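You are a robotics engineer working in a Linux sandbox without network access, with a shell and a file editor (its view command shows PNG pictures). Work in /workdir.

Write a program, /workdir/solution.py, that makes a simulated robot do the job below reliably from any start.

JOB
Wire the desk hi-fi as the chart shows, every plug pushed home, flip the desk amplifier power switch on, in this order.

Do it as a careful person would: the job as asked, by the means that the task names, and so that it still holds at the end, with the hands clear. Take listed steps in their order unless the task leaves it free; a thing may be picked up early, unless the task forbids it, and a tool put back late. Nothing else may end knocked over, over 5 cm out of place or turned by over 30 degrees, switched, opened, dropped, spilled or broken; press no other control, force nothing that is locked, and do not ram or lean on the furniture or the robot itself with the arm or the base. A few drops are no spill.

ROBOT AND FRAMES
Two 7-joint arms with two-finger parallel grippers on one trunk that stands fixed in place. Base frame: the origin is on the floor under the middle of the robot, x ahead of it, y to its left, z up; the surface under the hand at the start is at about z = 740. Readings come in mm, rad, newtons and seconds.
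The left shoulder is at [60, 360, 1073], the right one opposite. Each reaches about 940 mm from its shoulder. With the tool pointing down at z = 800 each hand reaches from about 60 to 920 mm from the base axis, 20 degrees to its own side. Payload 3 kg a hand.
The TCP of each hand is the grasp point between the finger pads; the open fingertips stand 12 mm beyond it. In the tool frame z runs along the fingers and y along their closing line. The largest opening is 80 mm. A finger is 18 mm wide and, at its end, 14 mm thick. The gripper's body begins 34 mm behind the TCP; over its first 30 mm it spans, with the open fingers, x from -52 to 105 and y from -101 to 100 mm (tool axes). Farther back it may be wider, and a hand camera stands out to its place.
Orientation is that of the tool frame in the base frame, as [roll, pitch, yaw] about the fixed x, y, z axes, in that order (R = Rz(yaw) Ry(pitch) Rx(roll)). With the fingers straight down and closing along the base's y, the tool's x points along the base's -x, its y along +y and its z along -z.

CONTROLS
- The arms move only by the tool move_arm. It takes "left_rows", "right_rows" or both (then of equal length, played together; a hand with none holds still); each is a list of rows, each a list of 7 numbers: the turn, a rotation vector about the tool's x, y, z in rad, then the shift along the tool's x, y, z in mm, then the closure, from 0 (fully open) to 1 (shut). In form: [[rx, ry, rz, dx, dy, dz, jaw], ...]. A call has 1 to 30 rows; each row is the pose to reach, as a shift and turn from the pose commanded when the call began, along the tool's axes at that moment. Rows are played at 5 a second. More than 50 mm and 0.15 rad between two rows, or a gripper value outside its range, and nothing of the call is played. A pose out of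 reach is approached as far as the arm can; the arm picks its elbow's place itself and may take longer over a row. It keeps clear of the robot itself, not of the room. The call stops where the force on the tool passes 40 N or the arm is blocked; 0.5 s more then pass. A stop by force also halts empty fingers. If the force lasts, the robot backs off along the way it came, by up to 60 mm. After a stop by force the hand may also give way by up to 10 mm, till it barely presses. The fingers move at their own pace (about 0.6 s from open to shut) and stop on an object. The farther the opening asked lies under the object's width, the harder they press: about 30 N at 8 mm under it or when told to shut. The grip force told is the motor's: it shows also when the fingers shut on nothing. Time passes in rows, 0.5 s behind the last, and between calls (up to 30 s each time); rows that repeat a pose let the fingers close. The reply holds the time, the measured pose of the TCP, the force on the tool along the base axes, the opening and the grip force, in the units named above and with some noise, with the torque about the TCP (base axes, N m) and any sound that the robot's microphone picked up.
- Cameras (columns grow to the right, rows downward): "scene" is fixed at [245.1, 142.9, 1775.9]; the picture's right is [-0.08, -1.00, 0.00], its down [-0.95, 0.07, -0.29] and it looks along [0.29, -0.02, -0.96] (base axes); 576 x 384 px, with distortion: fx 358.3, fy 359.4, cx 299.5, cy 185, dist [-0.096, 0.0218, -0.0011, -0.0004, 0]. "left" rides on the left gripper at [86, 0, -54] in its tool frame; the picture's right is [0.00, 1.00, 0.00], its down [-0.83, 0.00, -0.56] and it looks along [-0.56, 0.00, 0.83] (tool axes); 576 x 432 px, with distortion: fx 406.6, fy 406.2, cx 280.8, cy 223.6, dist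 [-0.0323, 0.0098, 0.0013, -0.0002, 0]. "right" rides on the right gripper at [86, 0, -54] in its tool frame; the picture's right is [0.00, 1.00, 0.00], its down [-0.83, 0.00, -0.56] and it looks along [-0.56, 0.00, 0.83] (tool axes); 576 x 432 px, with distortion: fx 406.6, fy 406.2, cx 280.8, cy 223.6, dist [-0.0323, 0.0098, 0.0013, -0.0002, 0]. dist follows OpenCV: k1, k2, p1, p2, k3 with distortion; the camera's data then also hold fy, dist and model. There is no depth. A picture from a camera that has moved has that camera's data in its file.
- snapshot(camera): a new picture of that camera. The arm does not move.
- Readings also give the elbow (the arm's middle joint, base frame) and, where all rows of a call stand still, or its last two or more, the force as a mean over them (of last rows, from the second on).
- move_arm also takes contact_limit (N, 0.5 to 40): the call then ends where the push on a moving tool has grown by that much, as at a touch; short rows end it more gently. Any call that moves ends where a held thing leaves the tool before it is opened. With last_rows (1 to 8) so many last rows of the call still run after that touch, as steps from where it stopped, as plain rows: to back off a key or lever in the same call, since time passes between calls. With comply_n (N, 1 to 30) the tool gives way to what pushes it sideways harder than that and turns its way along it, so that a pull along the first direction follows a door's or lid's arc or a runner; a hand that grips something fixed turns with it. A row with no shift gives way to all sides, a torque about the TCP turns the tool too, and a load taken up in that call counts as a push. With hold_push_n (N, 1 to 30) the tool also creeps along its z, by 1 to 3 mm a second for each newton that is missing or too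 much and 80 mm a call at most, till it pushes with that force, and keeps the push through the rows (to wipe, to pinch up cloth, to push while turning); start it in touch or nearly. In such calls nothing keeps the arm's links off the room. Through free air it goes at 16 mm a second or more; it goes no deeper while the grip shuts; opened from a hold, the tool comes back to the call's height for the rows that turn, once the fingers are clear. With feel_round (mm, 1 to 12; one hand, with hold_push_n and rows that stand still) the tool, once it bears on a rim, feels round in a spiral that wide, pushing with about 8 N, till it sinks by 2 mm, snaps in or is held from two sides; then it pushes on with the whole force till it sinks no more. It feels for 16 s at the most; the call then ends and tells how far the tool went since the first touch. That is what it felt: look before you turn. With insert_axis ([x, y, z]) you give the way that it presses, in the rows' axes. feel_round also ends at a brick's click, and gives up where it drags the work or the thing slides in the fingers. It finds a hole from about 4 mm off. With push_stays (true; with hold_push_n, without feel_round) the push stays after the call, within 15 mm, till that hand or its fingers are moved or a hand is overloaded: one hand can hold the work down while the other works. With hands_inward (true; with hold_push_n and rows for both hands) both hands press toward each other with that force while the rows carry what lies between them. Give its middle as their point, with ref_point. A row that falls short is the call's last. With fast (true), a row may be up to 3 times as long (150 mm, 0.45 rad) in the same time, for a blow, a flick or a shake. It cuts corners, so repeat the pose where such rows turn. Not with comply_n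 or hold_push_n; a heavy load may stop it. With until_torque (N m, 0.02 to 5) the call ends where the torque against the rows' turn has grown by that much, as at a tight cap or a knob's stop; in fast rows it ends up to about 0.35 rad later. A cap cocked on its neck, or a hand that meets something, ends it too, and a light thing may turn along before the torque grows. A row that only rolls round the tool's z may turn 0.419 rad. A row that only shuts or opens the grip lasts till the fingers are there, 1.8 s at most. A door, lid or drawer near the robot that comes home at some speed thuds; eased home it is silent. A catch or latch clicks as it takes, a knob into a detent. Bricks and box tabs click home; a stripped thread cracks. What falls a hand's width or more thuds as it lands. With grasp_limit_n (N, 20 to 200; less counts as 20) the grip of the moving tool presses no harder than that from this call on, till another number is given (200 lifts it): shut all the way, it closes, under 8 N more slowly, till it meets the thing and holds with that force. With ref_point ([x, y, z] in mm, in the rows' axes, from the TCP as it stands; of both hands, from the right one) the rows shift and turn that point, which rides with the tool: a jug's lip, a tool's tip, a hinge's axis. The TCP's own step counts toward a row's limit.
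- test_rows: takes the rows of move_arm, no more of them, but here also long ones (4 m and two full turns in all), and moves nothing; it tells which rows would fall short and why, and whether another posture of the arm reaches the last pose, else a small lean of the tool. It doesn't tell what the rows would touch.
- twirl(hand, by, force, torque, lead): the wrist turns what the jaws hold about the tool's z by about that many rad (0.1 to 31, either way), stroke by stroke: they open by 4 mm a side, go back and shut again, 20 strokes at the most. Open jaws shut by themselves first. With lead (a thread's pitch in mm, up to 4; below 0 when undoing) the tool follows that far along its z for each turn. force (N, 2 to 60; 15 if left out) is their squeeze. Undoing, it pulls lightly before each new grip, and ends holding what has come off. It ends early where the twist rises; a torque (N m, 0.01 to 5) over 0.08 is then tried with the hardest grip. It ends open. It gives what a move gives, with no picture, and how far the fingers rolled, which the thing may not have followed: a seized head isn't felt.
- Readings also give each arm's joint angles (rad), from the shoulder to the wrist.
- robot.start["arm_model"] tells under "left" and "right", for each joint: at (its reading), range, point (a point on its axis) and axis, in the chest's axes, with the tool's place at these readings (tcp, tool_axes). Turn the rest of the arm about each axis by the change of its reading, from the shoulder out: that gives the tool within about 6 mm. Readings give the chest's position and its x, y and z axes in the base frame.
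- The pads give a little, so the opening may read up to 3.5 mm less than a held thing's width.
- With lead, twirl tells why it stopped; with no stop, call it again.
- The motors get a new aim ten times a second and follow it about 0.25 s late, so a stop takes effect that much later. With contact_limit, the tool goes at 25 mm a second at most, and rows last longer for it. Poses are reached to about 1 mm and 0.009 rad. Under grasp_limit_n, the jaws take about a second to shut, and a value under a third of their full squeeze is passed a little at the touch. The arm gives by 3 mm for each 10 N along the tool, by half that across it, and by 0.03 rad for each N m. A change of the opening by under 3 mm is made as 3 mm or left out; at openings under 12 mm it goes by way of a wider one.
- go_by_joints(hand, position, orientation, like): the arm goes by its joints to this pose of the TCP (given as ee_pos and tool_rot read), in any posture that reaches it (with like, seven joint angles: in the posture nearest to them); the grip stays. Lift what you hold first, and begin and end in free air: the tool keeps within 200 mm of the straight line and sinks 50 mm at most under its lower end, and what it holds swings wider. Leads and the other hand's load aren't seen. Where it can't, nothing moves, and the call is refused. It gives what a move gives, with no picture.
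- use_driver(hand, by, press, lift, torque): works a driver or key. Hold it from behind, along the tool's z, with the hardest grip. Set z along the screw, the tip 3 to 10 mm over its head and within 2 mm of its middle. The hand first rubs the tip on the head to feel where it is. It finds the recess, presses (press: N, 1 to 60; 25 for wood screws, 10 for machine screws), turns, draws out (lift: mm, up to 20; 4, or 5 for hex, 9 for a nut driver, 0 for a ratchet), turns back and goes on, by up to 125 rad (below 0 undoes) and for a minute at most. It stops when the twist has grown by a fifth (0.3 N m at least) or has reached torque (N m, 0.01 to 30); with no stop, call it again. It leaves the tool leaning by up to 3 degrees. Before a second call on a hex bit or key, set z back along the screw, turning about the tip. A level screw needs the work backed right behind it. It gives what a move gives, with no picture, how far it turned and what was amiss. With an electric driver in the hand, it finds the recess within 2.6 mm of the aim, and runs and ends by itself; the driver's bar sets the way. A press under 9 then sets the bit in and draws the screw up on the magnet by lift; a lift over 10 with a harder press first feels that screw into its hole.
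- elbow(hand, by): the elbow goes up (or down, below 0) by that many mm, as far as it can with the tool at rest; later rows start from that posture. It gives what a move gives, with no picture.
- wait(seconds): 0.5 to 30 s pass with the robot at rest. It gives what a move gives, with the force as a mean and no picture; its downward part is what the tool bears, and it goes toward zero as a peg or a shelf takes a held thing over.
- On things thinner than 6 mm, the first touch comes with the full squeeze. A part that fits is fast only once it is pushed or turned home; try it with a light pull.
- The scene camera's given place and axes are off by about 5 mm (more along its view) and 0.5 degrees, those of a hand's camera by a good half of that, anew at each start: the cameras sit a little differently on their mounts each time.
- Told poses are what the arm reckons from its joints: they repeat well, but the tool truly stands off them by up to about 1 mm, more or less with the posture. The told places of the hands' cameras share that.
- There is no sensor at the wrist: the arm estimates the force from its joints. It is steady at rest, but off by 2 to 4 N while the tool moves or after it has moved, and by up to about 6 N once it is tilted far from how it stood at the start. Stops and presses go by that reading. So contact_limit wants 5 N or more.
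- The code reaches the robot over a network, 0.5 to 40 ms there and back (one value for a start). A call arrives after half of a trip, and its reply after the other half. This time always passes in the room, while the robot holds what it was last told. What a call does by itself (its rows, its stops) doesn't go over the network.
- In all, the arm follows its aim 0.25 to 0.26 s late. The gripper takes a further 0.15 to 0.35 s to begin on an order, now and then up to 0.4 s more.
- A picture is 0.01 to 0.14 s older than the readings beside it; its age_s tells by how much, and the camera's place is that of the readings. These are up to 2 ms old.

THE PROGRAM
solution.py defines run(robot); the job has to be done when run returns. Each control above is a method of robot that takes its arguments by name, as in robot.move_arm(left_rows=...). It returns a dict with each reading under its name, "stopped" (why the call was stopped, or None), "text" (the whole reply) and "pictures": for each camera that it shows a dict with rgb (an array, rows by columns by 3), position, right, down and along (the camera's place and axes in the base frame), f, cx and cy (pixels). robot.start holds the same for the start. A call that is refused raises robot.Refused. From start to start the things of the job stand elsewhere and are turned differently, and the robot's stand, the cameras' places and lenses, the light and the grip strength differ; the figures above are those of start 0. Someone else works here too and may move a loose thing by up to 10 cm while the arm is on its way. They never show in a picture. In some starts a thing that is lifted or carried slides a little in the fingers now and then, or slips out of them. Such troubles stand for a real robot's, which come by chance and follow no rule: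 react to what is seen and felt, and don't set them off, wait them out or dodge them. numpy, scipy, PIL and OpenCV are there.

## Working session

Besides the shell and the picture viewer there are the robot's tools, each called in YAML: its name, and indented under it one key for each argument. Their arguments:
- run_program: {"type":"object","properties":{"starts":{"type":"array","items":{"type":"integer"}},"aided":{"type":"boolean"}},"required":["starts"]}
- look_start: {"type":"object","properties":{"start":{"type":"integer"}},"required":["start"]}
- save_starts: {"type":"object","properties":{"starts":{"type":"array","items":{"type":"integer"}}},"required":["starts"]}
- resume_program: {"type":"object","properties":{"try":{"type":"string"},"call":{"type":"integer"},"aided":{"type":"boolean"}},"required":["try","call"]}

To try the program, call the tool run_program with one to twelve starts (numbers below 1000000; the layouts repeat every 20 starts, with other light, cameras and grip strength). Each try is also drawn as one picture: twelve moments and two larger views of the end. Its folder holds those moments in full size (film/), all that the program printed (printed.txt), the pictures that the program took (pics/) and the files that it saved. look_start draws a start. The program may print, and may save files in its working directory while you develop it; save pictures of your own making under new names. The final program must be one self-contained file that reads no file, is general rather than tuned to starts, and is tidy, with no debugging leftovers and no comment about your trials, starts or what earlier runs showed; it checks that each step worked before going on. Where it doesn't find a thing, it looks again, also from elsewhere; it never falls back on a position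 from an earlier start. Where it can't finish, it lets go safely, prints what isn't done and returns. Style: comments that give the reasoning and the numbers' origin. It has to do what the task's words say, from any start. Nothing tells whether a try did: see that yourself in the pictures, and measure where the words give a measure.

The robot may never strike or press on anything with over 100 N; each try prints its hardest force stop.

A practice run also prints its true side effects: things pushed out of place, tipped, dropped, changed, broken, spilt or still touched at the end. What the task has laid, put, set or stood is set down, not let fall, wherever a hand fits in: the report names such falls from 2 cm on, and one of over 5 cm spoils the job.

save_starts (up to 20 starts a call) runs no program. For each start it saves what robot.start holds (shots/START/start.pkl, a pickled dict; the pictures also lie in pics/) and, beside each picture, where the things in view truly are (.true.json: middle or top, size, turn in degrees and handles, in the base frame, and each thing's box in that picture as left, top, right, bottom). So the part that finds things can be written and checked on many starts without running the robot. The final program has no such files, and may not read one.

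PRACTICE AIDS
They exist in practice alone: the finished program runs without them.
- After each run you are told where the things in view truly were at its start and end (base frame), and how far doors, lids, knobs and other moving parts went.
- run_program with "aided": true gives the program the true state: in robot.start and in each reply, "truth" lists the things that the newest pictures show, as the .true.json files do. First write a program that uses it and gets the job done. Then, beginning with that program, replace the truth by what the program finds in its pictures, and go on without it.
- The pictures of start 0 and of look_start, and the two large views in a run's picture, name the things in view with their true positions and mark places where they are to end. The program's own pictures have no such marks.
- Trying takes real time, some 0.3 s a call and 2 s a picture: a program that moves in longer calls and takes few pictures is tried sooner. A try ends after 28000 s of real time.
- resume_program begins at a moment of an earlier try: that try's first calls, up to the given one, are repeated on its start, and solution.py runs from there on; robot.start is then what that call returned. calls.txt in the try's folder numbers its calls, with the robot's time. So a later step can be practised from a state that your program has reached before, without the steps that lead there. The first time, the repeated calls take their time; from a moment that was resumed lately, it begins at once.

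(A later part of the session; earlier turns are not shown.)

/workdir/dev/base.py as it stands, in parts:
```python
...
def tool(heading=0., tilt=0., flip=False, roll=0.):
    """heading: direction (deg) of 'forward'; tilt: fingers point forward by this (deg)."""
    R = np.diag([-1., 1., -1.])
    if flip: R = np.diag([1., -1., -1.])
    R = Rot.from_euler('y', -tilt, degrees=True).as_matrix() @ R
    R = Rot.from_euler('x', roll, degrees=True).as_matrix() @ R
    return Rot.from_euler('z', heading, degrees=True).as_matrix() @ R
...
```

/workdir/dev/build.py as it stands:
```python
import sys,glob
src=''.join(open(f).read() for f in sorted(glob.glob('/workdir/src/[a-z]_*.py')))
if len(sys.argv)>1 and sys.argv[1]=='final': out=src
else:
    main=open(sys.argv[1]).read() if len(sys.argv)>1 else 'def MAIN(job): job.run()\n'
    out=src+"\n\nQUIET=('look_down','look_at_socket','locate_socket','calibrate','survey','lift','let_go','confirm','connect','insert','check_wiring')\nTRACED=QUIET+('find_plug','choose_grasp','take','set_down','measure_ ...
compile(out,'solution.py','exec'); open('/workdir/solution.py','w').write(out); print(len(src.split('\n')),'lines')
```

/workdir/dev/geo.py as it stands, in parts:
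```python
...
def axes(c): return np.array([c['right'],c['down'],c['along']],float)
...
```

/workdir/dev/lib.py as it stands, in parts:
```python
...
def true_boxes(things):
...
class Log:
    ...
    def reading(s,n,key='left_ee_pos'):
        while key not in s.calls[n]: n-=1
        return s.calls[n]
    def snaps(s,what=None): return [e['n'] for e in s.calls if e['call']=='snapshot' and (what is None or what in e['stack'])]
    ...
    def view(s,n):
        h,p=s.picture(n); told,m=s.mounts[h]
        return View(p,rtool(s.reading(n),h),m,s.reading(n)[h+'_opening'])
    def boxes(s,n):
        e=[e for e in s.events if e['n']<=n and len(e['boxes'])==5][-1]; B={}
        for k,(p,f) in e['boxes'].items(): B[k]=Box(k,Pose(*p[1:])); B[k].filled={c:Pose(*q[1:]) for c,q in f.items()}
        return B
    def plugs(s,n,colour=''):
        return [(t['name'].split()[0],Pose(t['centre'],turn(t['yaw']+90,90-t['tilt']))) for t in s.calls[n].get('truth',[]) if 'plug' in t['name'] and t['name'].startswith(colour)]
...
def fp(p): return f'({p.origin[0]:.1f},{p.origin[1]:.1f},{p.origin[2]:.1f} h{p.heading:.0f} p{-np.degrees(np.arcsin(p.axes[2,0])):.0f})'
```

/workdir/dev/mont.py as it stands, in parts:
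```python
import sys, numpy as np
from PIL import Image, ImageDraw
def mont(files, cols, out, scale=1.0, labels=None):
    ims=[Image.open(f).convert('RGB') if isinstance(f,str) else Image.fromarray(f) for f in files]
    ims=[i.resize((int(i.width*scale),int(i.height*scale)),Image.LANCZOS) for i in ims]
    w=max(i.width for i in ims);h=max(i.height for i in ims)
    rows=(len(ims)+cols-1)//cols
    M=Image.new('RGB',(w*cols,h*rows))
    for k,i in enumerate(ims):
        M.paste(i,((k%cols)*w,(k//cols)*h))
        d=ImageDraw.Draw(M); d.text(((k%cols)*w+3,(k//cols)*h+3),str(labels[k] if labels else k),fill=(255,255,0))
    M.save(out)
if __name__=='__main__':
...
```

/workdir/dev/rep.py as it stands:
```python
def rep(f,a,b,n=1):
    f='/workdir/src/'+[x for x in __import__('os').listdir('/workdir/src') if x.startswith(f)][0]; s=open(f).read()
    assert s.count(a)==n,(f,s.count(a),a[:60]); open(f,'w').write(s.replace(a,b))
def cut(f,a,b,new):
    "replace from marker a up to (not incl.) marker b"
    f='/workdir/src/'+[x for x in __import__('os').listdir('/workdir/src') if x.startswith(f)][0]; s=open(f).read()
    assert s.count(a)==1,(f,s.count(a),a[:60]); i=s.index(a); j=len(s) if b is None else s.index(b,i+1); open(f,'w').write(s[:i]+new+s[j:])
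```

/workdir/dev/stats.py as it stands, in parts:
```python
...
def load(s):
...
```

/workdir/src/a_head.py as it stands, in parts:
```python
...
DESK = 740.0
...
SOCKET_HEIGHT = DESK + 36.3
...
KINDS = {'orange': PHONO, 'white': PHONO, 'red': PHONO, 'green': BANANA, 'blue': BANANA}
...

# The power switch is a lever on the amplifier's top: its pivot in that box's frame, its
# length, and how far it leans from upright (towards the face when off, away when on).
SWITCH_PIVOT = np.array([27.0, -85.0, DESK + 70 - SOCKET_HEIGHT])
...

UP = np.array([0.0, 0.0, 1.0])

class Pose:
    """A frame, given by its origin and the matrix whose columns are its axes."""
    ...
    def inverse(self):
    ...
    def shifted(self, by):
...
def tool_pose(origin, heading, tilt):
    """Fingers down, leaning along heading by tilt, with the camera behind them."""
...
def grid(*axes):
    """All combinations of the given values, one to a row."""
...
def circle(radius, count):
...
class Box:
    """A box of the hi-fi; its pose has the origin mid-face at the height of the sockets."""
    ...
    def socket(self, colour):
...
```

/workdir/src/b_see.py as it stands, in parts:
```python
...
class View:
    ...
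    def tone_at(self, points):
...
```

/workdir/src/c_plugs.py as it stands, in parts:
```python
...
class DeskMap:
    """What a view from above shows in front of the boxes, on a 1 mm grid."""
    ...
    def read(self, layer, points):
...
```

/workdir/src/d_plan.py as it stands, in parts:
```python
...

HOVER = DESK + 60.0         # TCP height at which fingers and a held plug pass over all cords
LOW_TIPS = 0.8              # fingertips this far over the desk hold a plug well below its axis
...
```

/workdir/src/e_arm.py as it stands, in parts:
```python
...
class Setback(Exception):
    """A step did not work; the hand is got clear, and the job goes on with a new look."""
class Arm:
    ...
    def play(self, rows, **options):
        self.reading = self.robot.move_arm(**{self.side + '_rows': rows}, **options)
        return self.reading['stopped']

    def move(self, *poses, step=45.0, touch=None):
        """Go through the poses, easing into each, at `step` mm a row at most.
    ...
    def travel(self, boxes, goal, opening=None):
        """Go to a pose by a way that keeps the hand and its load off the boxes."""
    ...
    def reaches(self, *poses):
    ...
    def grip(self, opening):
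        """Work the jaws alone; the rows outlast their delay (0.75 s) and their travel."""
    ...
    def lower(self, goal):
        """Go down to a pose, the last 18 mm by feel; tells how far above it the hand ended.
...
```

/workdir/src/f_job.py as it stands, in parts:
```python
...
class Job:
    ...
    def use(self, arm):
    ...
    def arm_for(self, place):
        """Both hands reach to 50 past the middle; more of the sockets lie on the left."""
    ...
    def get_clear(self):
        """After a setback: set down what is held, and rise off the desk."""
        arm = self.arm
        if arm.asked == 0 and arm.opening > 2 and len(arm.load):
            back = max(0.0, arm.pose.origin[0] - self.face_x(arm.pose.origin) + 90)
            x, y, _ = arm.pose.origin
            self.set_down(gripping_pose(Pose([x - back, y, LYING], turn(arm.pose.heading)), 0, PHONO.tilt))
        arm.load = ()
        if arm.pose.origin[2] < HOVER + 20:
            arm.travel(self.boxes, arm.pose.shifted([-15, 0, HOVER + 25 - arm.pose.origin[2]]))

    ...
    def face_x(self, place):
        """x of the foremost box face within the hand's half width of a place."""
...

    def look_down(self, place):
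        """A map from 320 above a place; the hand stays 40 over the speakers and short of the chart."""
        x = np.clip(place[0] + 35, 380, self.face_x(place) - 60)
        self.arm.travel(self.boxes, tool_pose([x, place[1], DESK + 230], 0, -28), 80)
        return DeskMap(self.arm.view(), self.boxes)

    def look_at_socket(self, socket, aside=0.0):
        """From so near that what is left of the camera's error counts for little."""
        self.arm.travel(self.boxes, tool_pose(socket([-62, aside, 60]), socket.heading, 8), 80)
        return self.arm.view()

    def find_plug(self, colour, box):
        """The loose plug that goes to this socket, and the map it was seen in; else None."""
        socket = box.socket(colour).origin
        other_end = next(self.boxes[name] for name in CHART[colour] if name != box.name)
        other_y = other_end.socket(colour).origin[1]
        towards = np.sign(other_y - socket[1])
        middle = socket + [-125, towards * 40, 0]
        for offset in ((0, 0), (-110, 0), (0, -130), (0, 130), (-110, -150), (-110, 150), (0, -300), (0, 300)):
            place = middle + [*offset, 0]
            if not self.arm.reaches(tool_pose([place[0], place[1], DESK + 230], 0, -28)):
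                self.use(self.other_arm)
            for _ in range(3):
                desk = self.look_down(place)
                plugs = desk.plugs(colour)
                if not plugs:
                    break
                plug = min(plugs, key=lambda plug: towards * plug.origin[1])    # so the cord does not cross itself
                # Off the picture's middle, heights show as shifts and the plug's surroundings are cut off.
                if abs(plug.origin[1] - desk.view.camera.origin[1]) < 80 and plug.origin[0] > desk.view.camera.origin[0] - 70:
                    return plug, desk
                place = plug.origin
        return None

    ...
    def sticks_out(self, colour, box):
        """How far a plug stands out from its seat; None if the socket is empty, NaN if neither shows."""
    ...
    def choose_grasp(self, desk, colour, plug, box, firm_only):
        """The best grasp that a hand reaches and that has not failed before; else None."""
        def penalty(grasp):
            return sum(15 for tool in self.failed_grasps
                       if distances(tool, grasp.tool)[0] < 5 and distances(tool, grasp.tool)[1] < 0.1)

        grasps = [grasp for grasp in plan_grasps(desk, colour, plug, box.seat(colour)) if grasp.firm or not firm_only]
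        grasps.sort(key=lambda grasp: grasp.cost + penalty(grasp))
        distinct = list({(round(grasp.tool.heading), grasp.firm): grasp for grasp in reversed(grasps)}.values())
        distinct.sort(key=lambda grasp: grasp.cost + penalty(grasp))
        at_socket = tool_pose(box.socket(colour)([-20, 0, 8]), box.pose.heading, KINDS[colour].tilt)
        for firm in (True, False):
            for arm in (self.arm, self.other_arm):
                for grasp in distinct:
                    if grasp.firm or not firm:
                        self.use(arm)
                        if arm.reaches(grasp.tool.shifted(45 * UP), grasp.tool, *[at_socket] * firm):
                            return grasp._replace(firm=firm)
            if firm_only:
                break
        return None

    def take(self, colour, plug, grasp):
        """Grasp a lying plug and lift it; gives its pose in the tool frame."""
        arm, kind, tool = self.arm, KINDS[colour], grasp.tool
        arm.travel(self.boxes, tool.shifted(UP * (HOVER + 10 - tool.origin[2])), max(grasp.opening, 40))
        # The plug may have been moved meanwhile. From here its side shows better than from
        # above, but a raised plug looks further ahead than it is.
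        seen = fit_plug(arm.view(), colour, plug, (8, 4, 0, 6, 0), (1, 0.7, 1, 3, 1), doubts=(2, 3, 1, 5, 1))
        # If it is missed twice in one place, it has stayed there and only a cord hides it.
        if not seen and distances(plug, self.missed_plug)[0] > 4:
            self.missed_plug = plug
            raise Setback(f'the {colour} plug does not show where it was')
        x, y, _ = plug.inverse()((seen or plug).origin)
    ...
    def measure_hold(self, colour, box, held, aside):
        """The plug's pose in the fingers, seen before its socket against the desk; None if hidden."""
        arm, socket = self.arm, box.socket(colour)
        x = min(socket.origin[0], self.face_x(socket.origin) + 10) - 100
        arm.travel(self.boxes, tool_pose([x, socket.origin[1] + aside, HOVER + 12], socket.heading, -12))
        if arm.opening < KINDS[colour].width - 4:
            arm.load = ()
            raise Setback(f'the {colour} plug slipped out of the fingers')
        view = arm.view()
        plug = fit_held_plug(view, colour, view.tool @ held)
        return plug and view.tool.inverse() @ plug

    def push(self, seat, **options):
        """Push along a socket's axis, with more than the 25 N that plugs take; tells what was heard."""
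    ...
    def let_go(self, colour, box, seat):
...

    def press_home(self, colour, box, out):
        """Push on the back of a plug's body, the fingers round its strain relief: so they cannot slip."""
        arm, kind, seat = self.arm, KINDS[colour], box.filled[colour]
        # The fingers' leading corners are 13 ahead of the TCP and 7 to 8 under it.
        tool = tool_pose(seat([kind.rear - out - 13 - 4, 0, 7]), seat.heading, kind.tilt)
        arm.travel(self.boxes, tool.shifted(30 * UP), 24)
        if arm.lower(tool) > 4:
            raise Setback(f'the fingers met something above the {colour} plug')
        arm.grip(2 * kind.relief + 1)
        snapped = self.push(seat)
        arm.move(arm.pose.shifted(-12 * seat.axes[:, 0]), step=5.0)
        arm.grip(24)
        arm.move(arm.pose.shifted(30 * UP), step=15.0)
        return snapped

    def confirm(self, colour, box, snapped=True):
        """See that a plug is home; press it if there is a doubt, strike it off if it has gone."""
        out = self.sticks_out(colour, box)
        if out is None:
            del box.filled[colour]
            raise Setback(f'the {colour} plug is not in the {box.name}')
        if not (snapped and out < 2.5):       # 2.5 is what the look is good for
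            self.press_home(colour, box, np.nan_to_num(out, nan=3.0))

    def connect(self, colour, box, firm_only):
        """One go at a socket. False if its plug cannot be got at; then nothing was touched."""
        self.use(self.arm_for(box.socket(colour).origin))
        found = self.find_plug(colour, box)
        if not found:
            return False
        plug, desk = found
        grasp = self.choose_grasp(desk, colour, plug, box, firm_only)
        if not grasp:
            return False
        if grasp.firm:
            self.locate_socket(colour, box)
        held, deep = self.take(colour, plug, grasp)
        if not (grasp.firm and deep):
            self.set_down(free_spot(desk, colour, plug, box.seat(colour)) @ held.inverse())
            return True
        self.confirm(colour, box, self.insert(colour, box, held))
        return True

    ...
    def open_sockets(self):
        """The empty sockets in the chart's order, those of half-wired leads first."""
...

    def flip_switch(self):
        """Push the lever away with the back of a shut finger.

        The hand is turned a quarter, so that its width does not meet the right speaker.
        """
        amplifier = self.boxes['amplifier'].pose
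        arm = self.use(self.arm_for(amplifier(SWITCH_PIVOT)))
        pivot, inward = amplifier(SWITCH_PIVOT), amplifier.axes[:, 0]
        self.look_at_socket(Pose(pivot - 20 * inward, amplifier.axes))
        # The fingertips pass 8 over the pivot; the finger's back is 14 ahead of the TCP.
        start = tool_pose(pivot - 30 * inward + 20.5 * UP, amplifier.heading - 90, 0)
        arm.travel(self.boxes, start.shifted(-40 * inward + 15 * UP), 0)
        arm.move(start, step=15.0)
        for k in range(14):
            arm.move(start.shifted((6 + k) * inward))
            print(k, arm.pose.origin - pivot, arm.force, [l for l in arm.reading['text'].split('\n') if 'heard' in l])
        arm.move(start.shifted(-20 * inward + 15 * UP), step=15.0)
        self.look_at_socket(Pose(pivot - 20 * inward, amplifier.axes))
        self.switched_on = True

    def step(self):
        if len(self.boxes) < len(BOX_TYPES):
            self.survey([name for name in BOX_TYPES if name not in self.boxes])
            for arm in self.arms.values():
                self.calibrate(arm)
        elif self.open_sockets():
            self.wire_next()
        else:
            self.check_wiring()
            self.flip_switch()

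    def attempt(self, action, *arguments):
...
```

View /workdir/view/a.png

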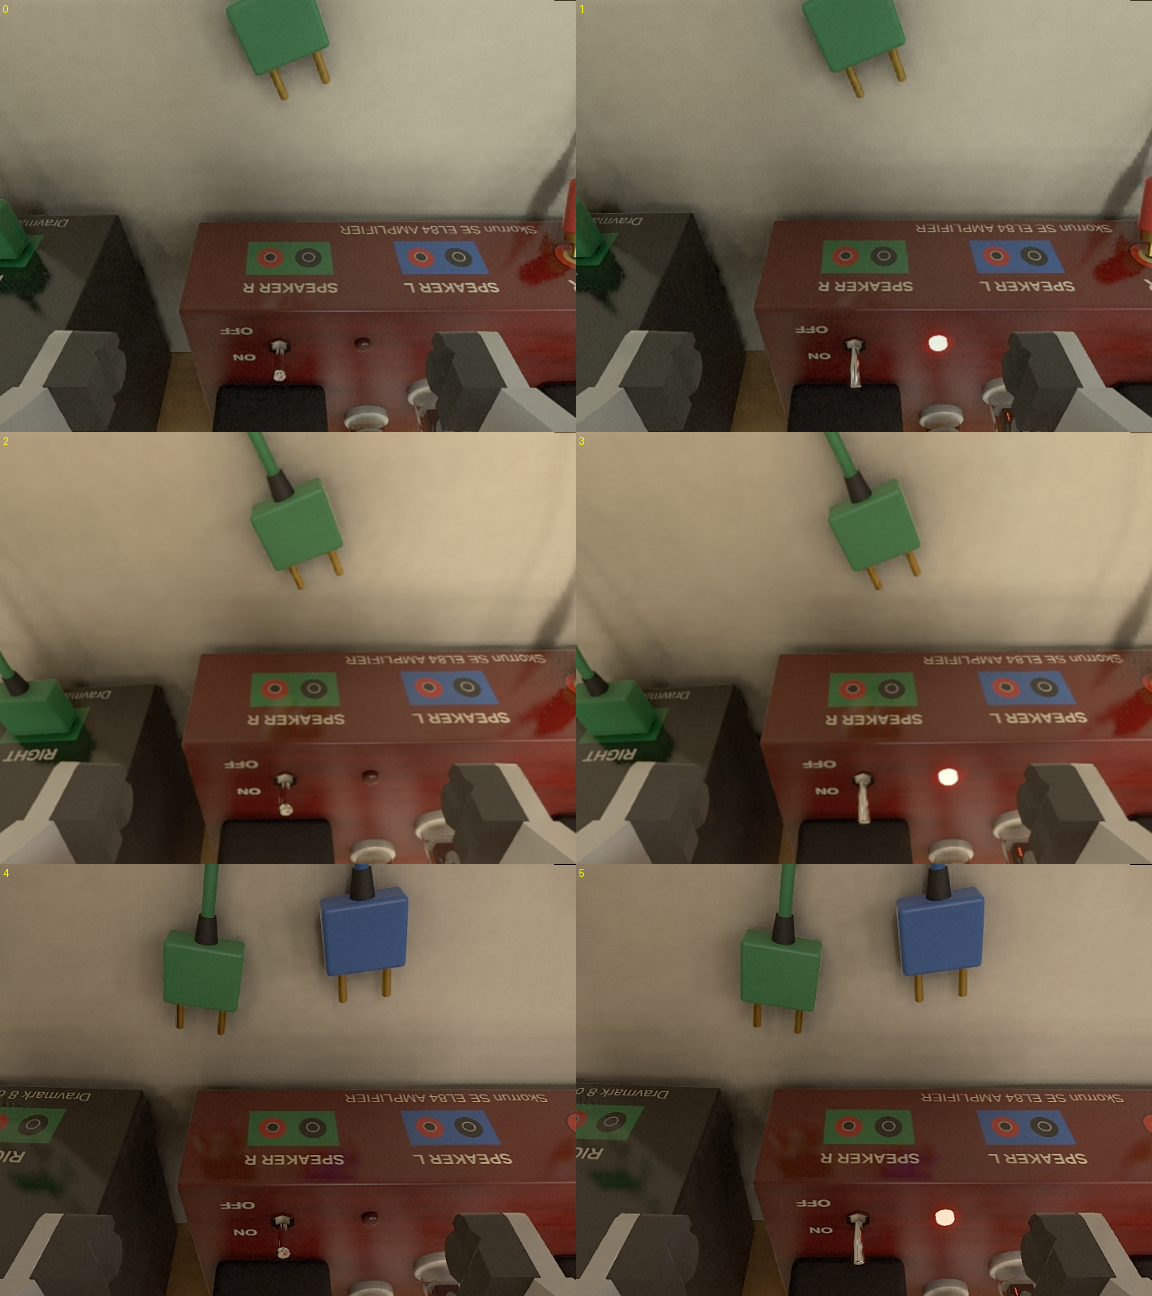

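```bash
cd /workdir && cat > /tmp/l.py <<'E'
exec(open('/workdir/dev/lib.py').read())
for r in ('010_start0','010_start10','010_start13'):
    L=Log(r)
    for n in L.snaps('flip_switch'):
        v=L.view(n); amp=L.boxes(n)['amplifier'].pose
        P=grid(np.arange(15,40,.5),np.arange(-70,-35,.5),[SWITCH_PIVOT[2]+2])
        t=v.tone_at(amp(P))[:,2]; m=t>0.3
        ring=np.c_[circle(1.5,6),np.zeros(6)]
        sc=v.tone_at(amp(P[:,None]+ring))[...,2].min(1)
        print(r,n,np.nanmax(t).round(2),m.sum(),P[m].mean(0).round(1) if m.any() else None, np.nanmax(sc).round(2), v.tone_at(amp(P[np.nanargmax(sc)])).round(2))
E
python3 /tmp/l.py; grep -n "" runs/010_start13/trace.txt | cut -c1-220 | head -40; grep -n "" runs/010_start0/trace.txt | cut -c1-260 | head -40
```

```text
010_start0 86 -0.76 0 None -0.9 [ 0.55  0.06 -0.89]
010_start0 105 0.79 373 [ 21.6 -45.5  35.7] 0.78 [-0.1   0.13  0.78]
010_start10 83 -0.7 0 None -0.82 [ 0.5   0.05 -0.79]
010_start10 102 0.81 404 [ 22.1 -44.7  35.7] 0.8 [-0.16  0.2   0.8 ]
010_start13 37 -0.49 0 None -0.77 [ 0.51  0.03 -0.73]
010_start13 56 0.93 386 [ 21.6 -45.8  35.7] 0.92 [-0.02  0.11  0.92]
1:   #10 reach: right hand would fall short: row 1 (row 1: the arm is stretched; short by 21.0 mm and 0.0 rad; no clear postur
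2:#11-12 look_down [674.8   7.  776.3] !! the left hand fell short of its aim
3:#9-12 find_plug red amplifier !! the left hand fell short of its aim
4:#8-12 connect red amplifier False !! the left hand fell short of its aim
5:#12-12 get_clear  -> None
6:#13-16 find_plug green right speaker -> [P(718.0,-336.4,747.0 h-9 p-0) .]
7:#16-17 choose_grasp . green P(718.0,-336.4,747.0 h-9 p-0) right speaker False -> G(c8 P(700.2,-333.5,755.7 h-9 p27) o48 firm=True)
8:   #26 ['lift'] stopped in row 5 (right hand): the held thing left the tool; the commanded pose is now the measured one []
9:#25-26 lift  !! stopped in row 5 (right hand): the held thing left the tool; the commanded pose is now the measured one
10:#19-26 take green P(718.0,-336.4,747.0 h-9 p-0) G(c8 P(700.2,-333.5,755.7 h-9 p27) o48 firm=True) !! stopped in row 5 (right hand): the held thing left the tool; the commanded pose is now the measured one
11:#12-26 connect green right speaker False !! stopped in row 5 (right hand): the held thing left the tool; the commanded pose is now the measured one
12:   #29 ['set_down'] stopped in row 6 (right hand): the force on the tool changed by as much as was asked; the commanded pose now lies on the row's line, as far along as t []
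13:#26-32 set_down P(700.9,-333.6,755.5 h-9 p22) -> None
14:#26-33 get_clear  -> None
15:   #50 ['flip_switch'] None ['heard: click']
16:#35-56 flip_switch  -> None
1:#9-14 find_plug red amplifier -> [P(586.2,-57.3,747.0 h34 p-0) .]
2:#14-15 choose_grasp . red P(586.2,-57.3,747.0 h34 p-0) amplifier False -> G(c4 P(581.4,-59.7,755.5 h24 p22) o34 firm=True)
3:#17-24 take red P(586.2,-57.3,747.0 h34 p-0) G(c4 P(581.4,-59.7,755.5 h24 p22) o34 firm=True) -> [P(-1.3,-0.0,10.1 h-0 p-22) True]
4:#24-26 measure_hold red amplifier P(-1.3,-0.0,10.1 h-0 p-22) 0 -> P(-1.3,-0.0,10.1 h-0 p-22)
5:   #29 ['insert'] stopped in row 10 (right hand): it sank and bears again, or is held from two sides; the commanded pose is now the measured one ['the right tool went since the first touch: [1.9, 0.6, -2.2]']
6:#33-35 sticks_out red amplifier -> 11.1
7:#39-40 push P(632.2,23.2,776.3 h-0 p-0) -> False
8:   #41 ['press_home'] stopped in row 3 (right hand): the held thing left the tool; the commanded pose is now the measured one []
9:#35-41 press_home red amplifier 11.1 !! stopped in row 3 (right hand): the held thing left the tool; the commanded pose is now the measured one
10:#33-41 confirm red amplifier False !! stopped in row 3 (right hand): the held thing left the tool; the commanded pose is now the measured one
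11:#8-41 connect red amplifier False !! stopped in row 3 (right hand): the held thing left the tool; the commanded pose is now the measured one
12:#41-42 get_clear  -> None
13:#42-48 sticks_out red amplifier -> None
14:#48-51 find_plug green right speaker -> [P(522.7,-238.3,747.0 h-10 p-0) .]
15:#51-52 choose_grasp . green P(522.7,-238.3,747.0 h-10 p-0) right speaker False -> G(c8 P(505.0,-235.3,755.7 h-10 p27) o48 firm=True)
16:#54-61 take green P(522.7,-238.3,747.0 h-10 p-0) G(c8 P(505.0,-235.3,755.7 h-10 p27) o48 firm=True) -> [P(-11.4,0.0,15.9 h0 p-27) True]
17:#61-63 measure_hold green right speaker P(-11.4,0.0,15.9 h0 p-27) 0 -> P(-11.4,0.0,15.9 h0 p-27)
18:   #66 ['insert'] stopped in row 10 (right hand): it sank and bears again, or is held from two sides; the commanded pose is now the measured one ['the right tool went since the first touch: [5.3, 0.1, 0.8]']
19:#70-72 sticks_out green right speaker -> 6.2
20:   #77 ['push'] None ['heard: snap']
21:#76-77 push P(631.1,-266.8,776.3 h-1 p-0) -> True
22:#72-80 press_home green right speaker 6.2 -> True
23:#80-82 sticks_out green right speaker -> -0.2
24:   #98 ['flip_switch'] None ['heard: click']
25:#84-105 flip_switch  -> None
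```

```bash
cd /workdir && cat > /tmp/l.py <<'E'
exec(open('/workdir/dev/lib.py').read())
for r in sorted(glob.glob('runs/00[89]*')+glob.glob('runs/010*')):
    L=Log(r[5:])
    g=[max(e['left_grasp_force'],e['right_grasp_force']) for e in L.calls if 'left_grasp_force' in e]
    print(r,max(g),np.median([x for x in g if x>10]))
L=Log('010_start13')
for n in range(22,30):
    e=L.calls[n]
    if 'right_ee_pos' in e: print(n,e['stack'],e['right_ee_pos'],e['right_opening'],e['right_grasp_force'],e['right_ft_force'],e['stopped'])
    print('   ',[fp(p) for c,p in L.plugs(n,'green')])
for n in (10,11,12): print(L.calls[n]['text'][:900])
E
python3 /tmp/l.py; grep -rn "grasp_limit" --include=*.py . | grep -v "^./runs" | head; grep -l "grasp_limit" runs/*/calls.txt
```

```text
Traceback (most recent call last):
  File "/tmp/l.py", line 3, in <module>
    L=Log(r[5:])
  File "<string>", line 21, in __init__
FileNotFoundError: [Errno 2] No such file or directory: '/workdir/runs/008_start101/log.pkl'
```

```bash
cd /workdir && sed -i "s#runs/00\[89\]\*#runs/009*#" /tmp/l.py && python3 /tmp/l.py; ls runs/008_start101; head -c 1500 runs/008_start101/calls.txt
```

```text
runs/009_start10 45.0 44.0
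runs/009_start4 30.7 30.0
runs/010_start0 30.5 24.0
runs/010_start10 44.5 33.2
runs/010_start13 24.9 18.0
22 ['connect', 'take'] [700.5, -333.3, 810.0] 48.0 0.1 [2.9, 1.8, 1.0] None
    ['(738.0,-218.0,747.0 h-9 p0)', '(718.0,-337.0,747.0 h-9 p0)']
23 ['connect', 'take'] [700.3, -333.4, 774.0] 48.0 0.0 [2.8, 1.7, 0.7] None
    ['(738.0,-218.0,747.0 h-9 p0)', '(718.0,-337.0,747.0 h-9 p0)']
24 ['connect', 'take'] [701.3, -333.8, 755.4] 48.0 0.0 [3.2, 1.9, 1.5] None
    ['(738.0,-218.0,747.0 h-9 p0)', '(718.0,-337.0,747.0 h-9 p0)']
25 ['connect', 'take'] [701.3, -333.7, 755.4] 31.4 24.9 [3.5, 1.8, 1.3] None
    ['(738.0,-218.0,747.0 h-9 p0)', '(718.0,-337.0,747.0 h-9 p0)']
26 ['connect', 'take', 'lift'] [700.9, -333.6, 804.9] 20.2 0.1 [3.9, 1.6, -0.6] stopped in row 5 (right hand): the held thing left the tool; the commanded pose is now the measured one
    ['(738.0,-218.0,747.0 h-9 p0)', '(722.0,-336.0,747.0 h-9 p0)']
27 ['get_clear', 'set_down'] [700.7, -334.0, 785.9] 0.0 17.3 [1.8, 2.7, 0.7] None
    ['(738.0,-218.0,747.0 h-9 p0)', '(722.0,-336.0,747.0 h-9 p0)']
28 ['get_clear', 'set_down'] [700.9, -333.1, 773.6] 0.0 17.1 [1.8, 1.6, 2.6] None
    ['(738.0,-218.0,747.0 h-9 p0)', '(722.0,-336.0,747.0 h-9 p0)']
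29 ['get_clear', 'set_down'] [701.1, -332.9, 765.5] 0.0 17.2 [2.9, 2.3, 3.0] stopped in row 6 (right hand): the force on the tool changed by as much as was asked; the commanded pose now lies on the row's line, as far along as the tool got
    ['(738.0,-218.0,747.0 h-9 p0)', '(722.0,-336.0,747.0 h-9 p0)']
right hand would fall short: row 1 (row 1: the arm is stretched; short by 21.0 mm and 0.0 rad; no clear posture reaches the last pose from here; it does with the tool turned by [0.454, 0.0, -0.244] rad about the base axes)
time: 20.3
left_ee_pos: [399.8, 389.0, 1079.5]
left_tool_rot: [-3.14, -0.002, -3.138]
left_ft_force: [1.0, 0.8, -1.6]
left_wrist_torque: [0.01, -0.16, 0.12]
left_opening: 80.0
left_grasp_force: 0.0
left_joint angles: [-0.009, -0.665, -0.07, 2.667, -0.045, 1.141, -0.04]
left_elbow: [-70.0, 364.9, 1372.1]
right_ee_pos: [400.4, -389.8, 1080.4]
right_tool_rot: [3.14, -0.003, -3.136]
right_ft_force: [3.4, 0.0, 0.1]
right_wrist_torque: [-0.1, 0.41, 0.01]
right_opening: 80.0
right_grasp_force: 0.1
right_joint angles: [-0.049, -0.661, -0.035, 2.663, -0.023, 1.143, -0.072]
right_elbow: [-69.0, -357.0, 1372.9]
right joints allow a turn about the tool's z of: [3.142, -4.538]
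chest position: [-0.1, -0.0, 1073.0]
chest axes: [[1.0, -0.0001, 0.0], [0.0001, 1.0, 0.0], [0.0, 0.0, 1.0]]
time: 24.0
left_ee_pos: [687.7, 34.3, 979.2]
left_tool_rot: [-3.14, -0.454, -3.14]
left_ft_force: [0.9, 0.3, -0.8]
left_wrist_torque: [0.2, 0.1, 0.04]
left_opening: 80.0
left_grasp_force: 0.1
left_joint angles: [0.361, 1.126, 0.194, 0.501, 0.033, 1.929, 0.489]
left_elbow: [354.1, 231.9, 1136.3]
left hand out of reach, approached as far as the arm can: row 15 (row 15: the arm is stretched; short by 17.0 mm and 0.017 rad)
right_ee_pos: [400.2, -389.7, 1080.4]
right_tool_rot: [3.14, -0.003, -3.136]
right_ft_force: [2.0, -0.6, 1.1]
right_wrist_torque: [-0.05, 0.27, 0.17]
right_opening: 80.0
right_grasp_force: 0.1
right_joint angles: [-0.049, -0.661, -0.035, 2.663, -0.023, 1.143, -0.073]
right_elbow: [-69.0, -357.0, 1372.9]
left joints allow a turn about the tool's z of: [4.189, -1.571]
chest position: [-0.3, -0.0, 1073.0]
chest axes: [[1.0, -0.0001, 0.0002], [0.0001, 1.0, 0.0], [-0.0002, 0.0
film
film.png
pics
printed.txt
solution.pyhead: cannot open 'runs/008_start101/calls.txt' for reading: No such file or directory
```

```bash
cd /workdir && cat > /tmp/l.py <<'E'
exec(open('/workdir/dev/lib.py').read())
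S=pickle.load(open('shots/0/start.pkl','rb'))
m=S['arm_model']['left']
print(m.keys() if hasattr(m,'keys') else m)
print(m)
E
python3 /tmp/l.py; ls shots/0 shots/0/pics
```

```text
dict_keys(['at', 'range', 'point', 'axis', 'slides', 'tcp', 'tool_axes'])
{'at': [0.1412, -0.04555, 0.04416, 2.09248, 0.00192, 1.09467, 0.18413], 'range': [[-2.86234, 2.86234], [-1.72788, 1.72788], [-2.86234, 2.86234], [0.10472, 3.03687], [-2.86234, 2.86234], [-0.57596, 3.12414], [-3.64774, 2.07694]], 'point': [[60.0, 360.0, 0.0], [60.0, 360.0, 0.0], [45.8, 362.0, 315.7], [126.8, 346.8, 319.4], [499.4, 277.2, 216.7], [499.4, 277.2, 216.7], [585.9, 261.1, 109.7]], 'axis': [[0.0, 0.0, -1.0], [0.1407, 0.99, 0.0], [0.045, -0.0064, -0.999], [0.1843, 0.9829, 0.002], [-0.8737, 0.1629, 0.4584], [0.1834, 0.983, 0.0003], [0.0001, -0.0003, 1.0]], 'slides': [False, False, False, False, False, False, False], 'tcp': [585.9, 261.1, 9.7], 'tool_axes': [[-1.0, 0.0003, 0.0001], [0.0003, 1.0, 0.0003], [-0.0001, 0.0003, -1.0]]}
shots/0:
pics
start.pkl

shots/0/pics:
000_left.json
000_left.png
000_left.true.json
000_right.json
000_right.png
000_right.true.json
000_scene.json
000_scene.png
000_scene.true.json
```

```bash
cd /workdir && cat > /tmp/l.py <<'E'
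exec(open('/workdir/dev/lib.py').read())
def margin(tool,sign):
    s=tool.inverse()([60,360*sign,1073])-[0,0,-207]
    return 719-np.hypot(np.hypot(s[0],s[1])-88,s[2])
print('check',margin(tool_pose([709.8,7,970],0,-28),-1),margin(tool_pose([709.8,7,970],0,-28),1),margin(tool_pose([674.8,7,970],0,-28),-1))
for k in range(20):
    th={}
    for c in ('scene','left','right'):
        j=json.load(open(f'shots/{k}/pics/000_{c}.true.json'))
        for t in (j if isinstance(j,list) else j['things']): th[t['name']]=t
    B=true_boxes(th.values()); out=[]
    for n,p in B.items():
        b=Box(n,p)
        for c in b.type.sockets:
            s=b.socket(c); kd=KINDS[c]
            ins=tool_pose(s([-kd.seat+kd.grip+8,0,8.5]),s.heading,kd.tilt); lk=tool_pose(s([-62,0,60]),s.heading,8)
            mm=[min(margin(ins,g),margin(lk,g)) for g in (1,-1)]
            if max(mm)<60: out.append(f'{n[:4]}.{c[0]} ({s.origin[0]:.0f},{s.origin[1]:.0f}) L{mm[0]:.0f} R{mm[1]:.0f}')
    print(k,len(B),out)
E
python3 /tmp/l.py
```

```text
check -42.350580650840016 -36.51889770964806 -11.235854728434788
0 2 []
1 1 []
2 1 []
3 1 []
4 1 []
5 1 []
6 1 []
7 1 []
8 1 []
9 1 []
10 1 []
11 1 []
12 1 []
13 1 ['ampl.w (795,6) L54 R50']
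14 1 []
15 2 []
16 1 []
17 1 []
18 1 []
19 1 []
```

```bash
cd /workdir && cat > /tmp/e.py <<'E'
exec(open('/workdir/dev/rep.py').read())
cut('a','# The power switch is a lever','UP = np.array','''# On the amplifier's top, in that box's frame: the pilot lamp, and the pivot of the power
# switch, a lever of 15 that leans towards the face when off and away from it when on.
LAMP = np.array([22.0, -45.0, DESK + 72 - SOCKET_HEIGHT])
SWITCH_PIVOT = np.array([27.0, -85.0, DESK + 70 - SOCKET_HEIGHT])

''')
rep('d','HOVER = DESK + 60.0         # TCP height at which fingers and a held plug pass over all cords','HOVER = DESK + 62.0         # TCP height to pass over all cords; a plug that slips falls under 50')
rep('e',"""        self.reading = self.robot.move_arm(**{self.side + '_rows': rows}, **options)
        return""","""        self.reading = self.robot.move_arm(**{self.side + '_rows': rows}, **options)
        if 'left the tool' in (self.reading['stopped'] or ''):
            self.load = ()
        return""")
rep('f',"""        if arm.pose.origin[2] < HOVER + 20:
            arm.travel(self.boxes, arm.pose.shifted([-15, 0, HOVER + 25 - arm.pose.origin[2]]))""","""        if arm.pose.origin[2] < HOVER + 15:
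            arm.travel(self.boxes, arm.pose.shifted([-15, 0, HOVER + 20 - arm.pose.origin[2]]))""")
rep('f','HOVER + 10','HOVER',3)
rep('f','HOVER + 12','HOVER + 4')
cut('f','    def look_down(','    def look_at_socket(','''    def look_down(self, place):
        """A map from 320 above a place; the hand stays 40 over the speakers and short of the chart."""
        x = np.clip(place[0] + 35, 380, self.face_x(place) - 60)
        for short in (0, 40, 80, 120, 180):
            pose = tool_pose([x - short, place[1], DESK + 230], 0, -28)
            for arm in (self.arm, self.other_arm):
                if place[1] * arm.sign > -120 and arm.reaches(pose):
                    self.use(arm).travel(self.boxes, pose, 80)
                    return DeskMap(arm.view(), self.boxes)
        raise Setback('no hand reaches over that part of the desk')

''')
rep('f',"""            if not self.arm.reaches(tool_pose([place[0], place[1], DESK + 230], 0, -28)):
                self.use(self.other_arm)
""","")
rep('f',"""            for arm in (self.arm, self.other_arm):
                for grasp in distinct:
                    if grasp.firm or not firm:
                        self.use(arm)
                        if arm.reaches(grasp.tool.shifted(45 * UP), grasp.tool, *[at_socket] * firm):
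                            return grasp._replace(firm=firm)
""","""            for arm in (self.arm, self.other_arm):
                for grasp in distinct:
                    if (grasp.firm or not firm) and arm.reaches(grasp.tool.shifted(45 * UP), grasp.tool, *[at_socket] * firm):
                        self.use(arm)
                        return grasp._replace(firm=firm)
""")
cut('f','    def press_home(','    def connect(','''    def press_home(self, colour, box, out):
        """Push on the back of a plug's body, the fingers shut on its strain relief: so they cannot slip."""
        arm, kind, seat = self.arm, KINDS[colour], box.filled[colour]
        # The fingers' leading corners are 13 ahead of the TCP and 7 to 8 under it; a loose plug droops.
        tool = tool_pose(seat([kind.rear - out - 13 - 3, 0, 5.5]), seat.heading, kind.tilt)
        arm.travel(self.boxes, tool.shifted(30 * UP), 24)
        if arm.lower(tool) > 4:
            raise Setback(f'the fingers met something above the {colour} plug')
        arm.grip(0)
        snapped = self.push(seat)
        self.let_go(colour, box, seat)
        return snapped

    def confirm(self, colour, box, pushed_home=True):
        """See that a plug is home; press it if there is a doubt, strike it off if it has gone."""
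        for presses in range(3):
            out = self.sticks_out(colour, box)
            if out is None:
                del box.filled[colour]
                raise Setback(f'the {colour} plug is not in the {box.name}')
            # The look is good for 2.5; a hidden plug is trusted once it has been pressed.
            if pushed_home and (out < 2.5 or presses and np.isnan(out)):
                return
            self.press_home(colour, box, np.nan_to_num(out, nan=2.0))
            pushed_home = True
        raise Setback(f'the {colour} plug does not go home in the {box.name}')

''')
cut('f','    def flip_switch(','    def step(','''    def lamp_is_lit(self):
        """Lit, the pilot lamp's 95 mm2 outshine the desk; unlit, all round it is darker by 0.5."""
        amplifier = self.boxes['amplifier'].pose
        view = self.look_at_socket(amplifier @ Pose(SWITCH_PIVOT - [20, 0, 0]))
        around = amplifier(LAMP + grid(np.arange(-10, 11), np.arange(-10, 11), [0]))
        return (view.tone_at(around)[:, 2] > 0.1).sum() > 30

    def flip_switch(self):
        """Push the lever away with the back of a shut finger, in short steps till it clicks.

        The hand is turned a quarter, so that its width does not meet the right speaker.
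        """
        amplifier = self.boxes['amplifier'].pose
        pivot, inward = amplifier(SWITCH_PIVOT), amplifier.axes[:, 0]
        arm = self.use(self.arm_for(pivot))
        if not self.lamp_is_lit():
            # The fingertips pass 8 over the pivot and meet the lever with the TCP 20 before it.
            start = tool_pose(pivot - 27 * inward + 20.5 * UP, amplifier.heading - 90, 0)
            arm.travel(self.boxes, start.shifted(-40 * inward + 15 * UP), 0)
            arm.move(start, step=15.0)
            free = arm.force
            for _ in range(18):
                arm.move(arm.pose.shifted(1.5 * inward))
                if arm.heard_snap or (free - arm.force) @ inward > 28:      # a switch takes 25 at most
                    break
            arm.move(start.shifted(-20 * inward + 15 * UP), step=15.0)
            if not self.lamp_is_lit():
                raise Setback('the pilot lamp has not come on')
        self.switched_on = True

''')
E
python3 /tmp/e.py; sed -i "s/'switch_is_on'/'lamp_is_lit'/" dev/build.py
cat > dev/m_full.py <<'E'
def MAIN(job):
    setbacks=0
    for _ in range(30):
        if job.switched_on or setbacks>=6: break
        if not job.attempt(job.step): setbacks+=1; job.attempt(job.get_clear)
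    for arm in job.arms.values(): job.attempt(job.park,arm)
    print('ON' if job.switched_on else ['NOT DONE']+[(c,b.name) for c,b in job.open_sockets()])
E
python3 dev/build.py dev/m_full.py
```

```text
1322 lines
```

```bash
cd /workdir && cat > /tmp/e.py <<'E'
exec(open('/workdir/dev/rep.py').read())
cut('f','    def look_down(','    def look_at_socket(','''    def look_down(self, place):
        """A map from 320 above a place; the hand stays 40 over the speakers and short of the chart."""
        arm = self.arm if place[1] * self.arm.sign > -70 else self.use(self.other_arm)
        for x in np.clip(place[0] + 35, 380, self.face_x(place) - 60) - np.arange(0, 200, 30):
            pose = tool_pose([x, place[1], DESK + 230], 0, -28)
            if arm.reaches(pose):
                arm.travel(self.boxes, pose, 80)
                return DeskMap(arm.view(), self.boxes)
        raise Setback('that part of the desk is out of reach')

''')
rep('f',"""                    if (grasp.firm or not firm) and arm.reaches(grasp.tool.shifted(45 * UP), grasp.tool, *[at_socket] * firm):
                        self.use(arm)
                        return grasp._replace(firm=firm)
""","""                    poses = [grasp.tool.shifted(45 * UP), grasp.tool] + [at_socket] * firm
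                    if (grasp.firm or not firm) and self.use(arm).reaches(*poses):
                        return grasp._replace(firm=firm)
""")
E
python3 /tmp/e.py; python3 dev/build.py dev/m_full.py
```

```text
1321 lines
```

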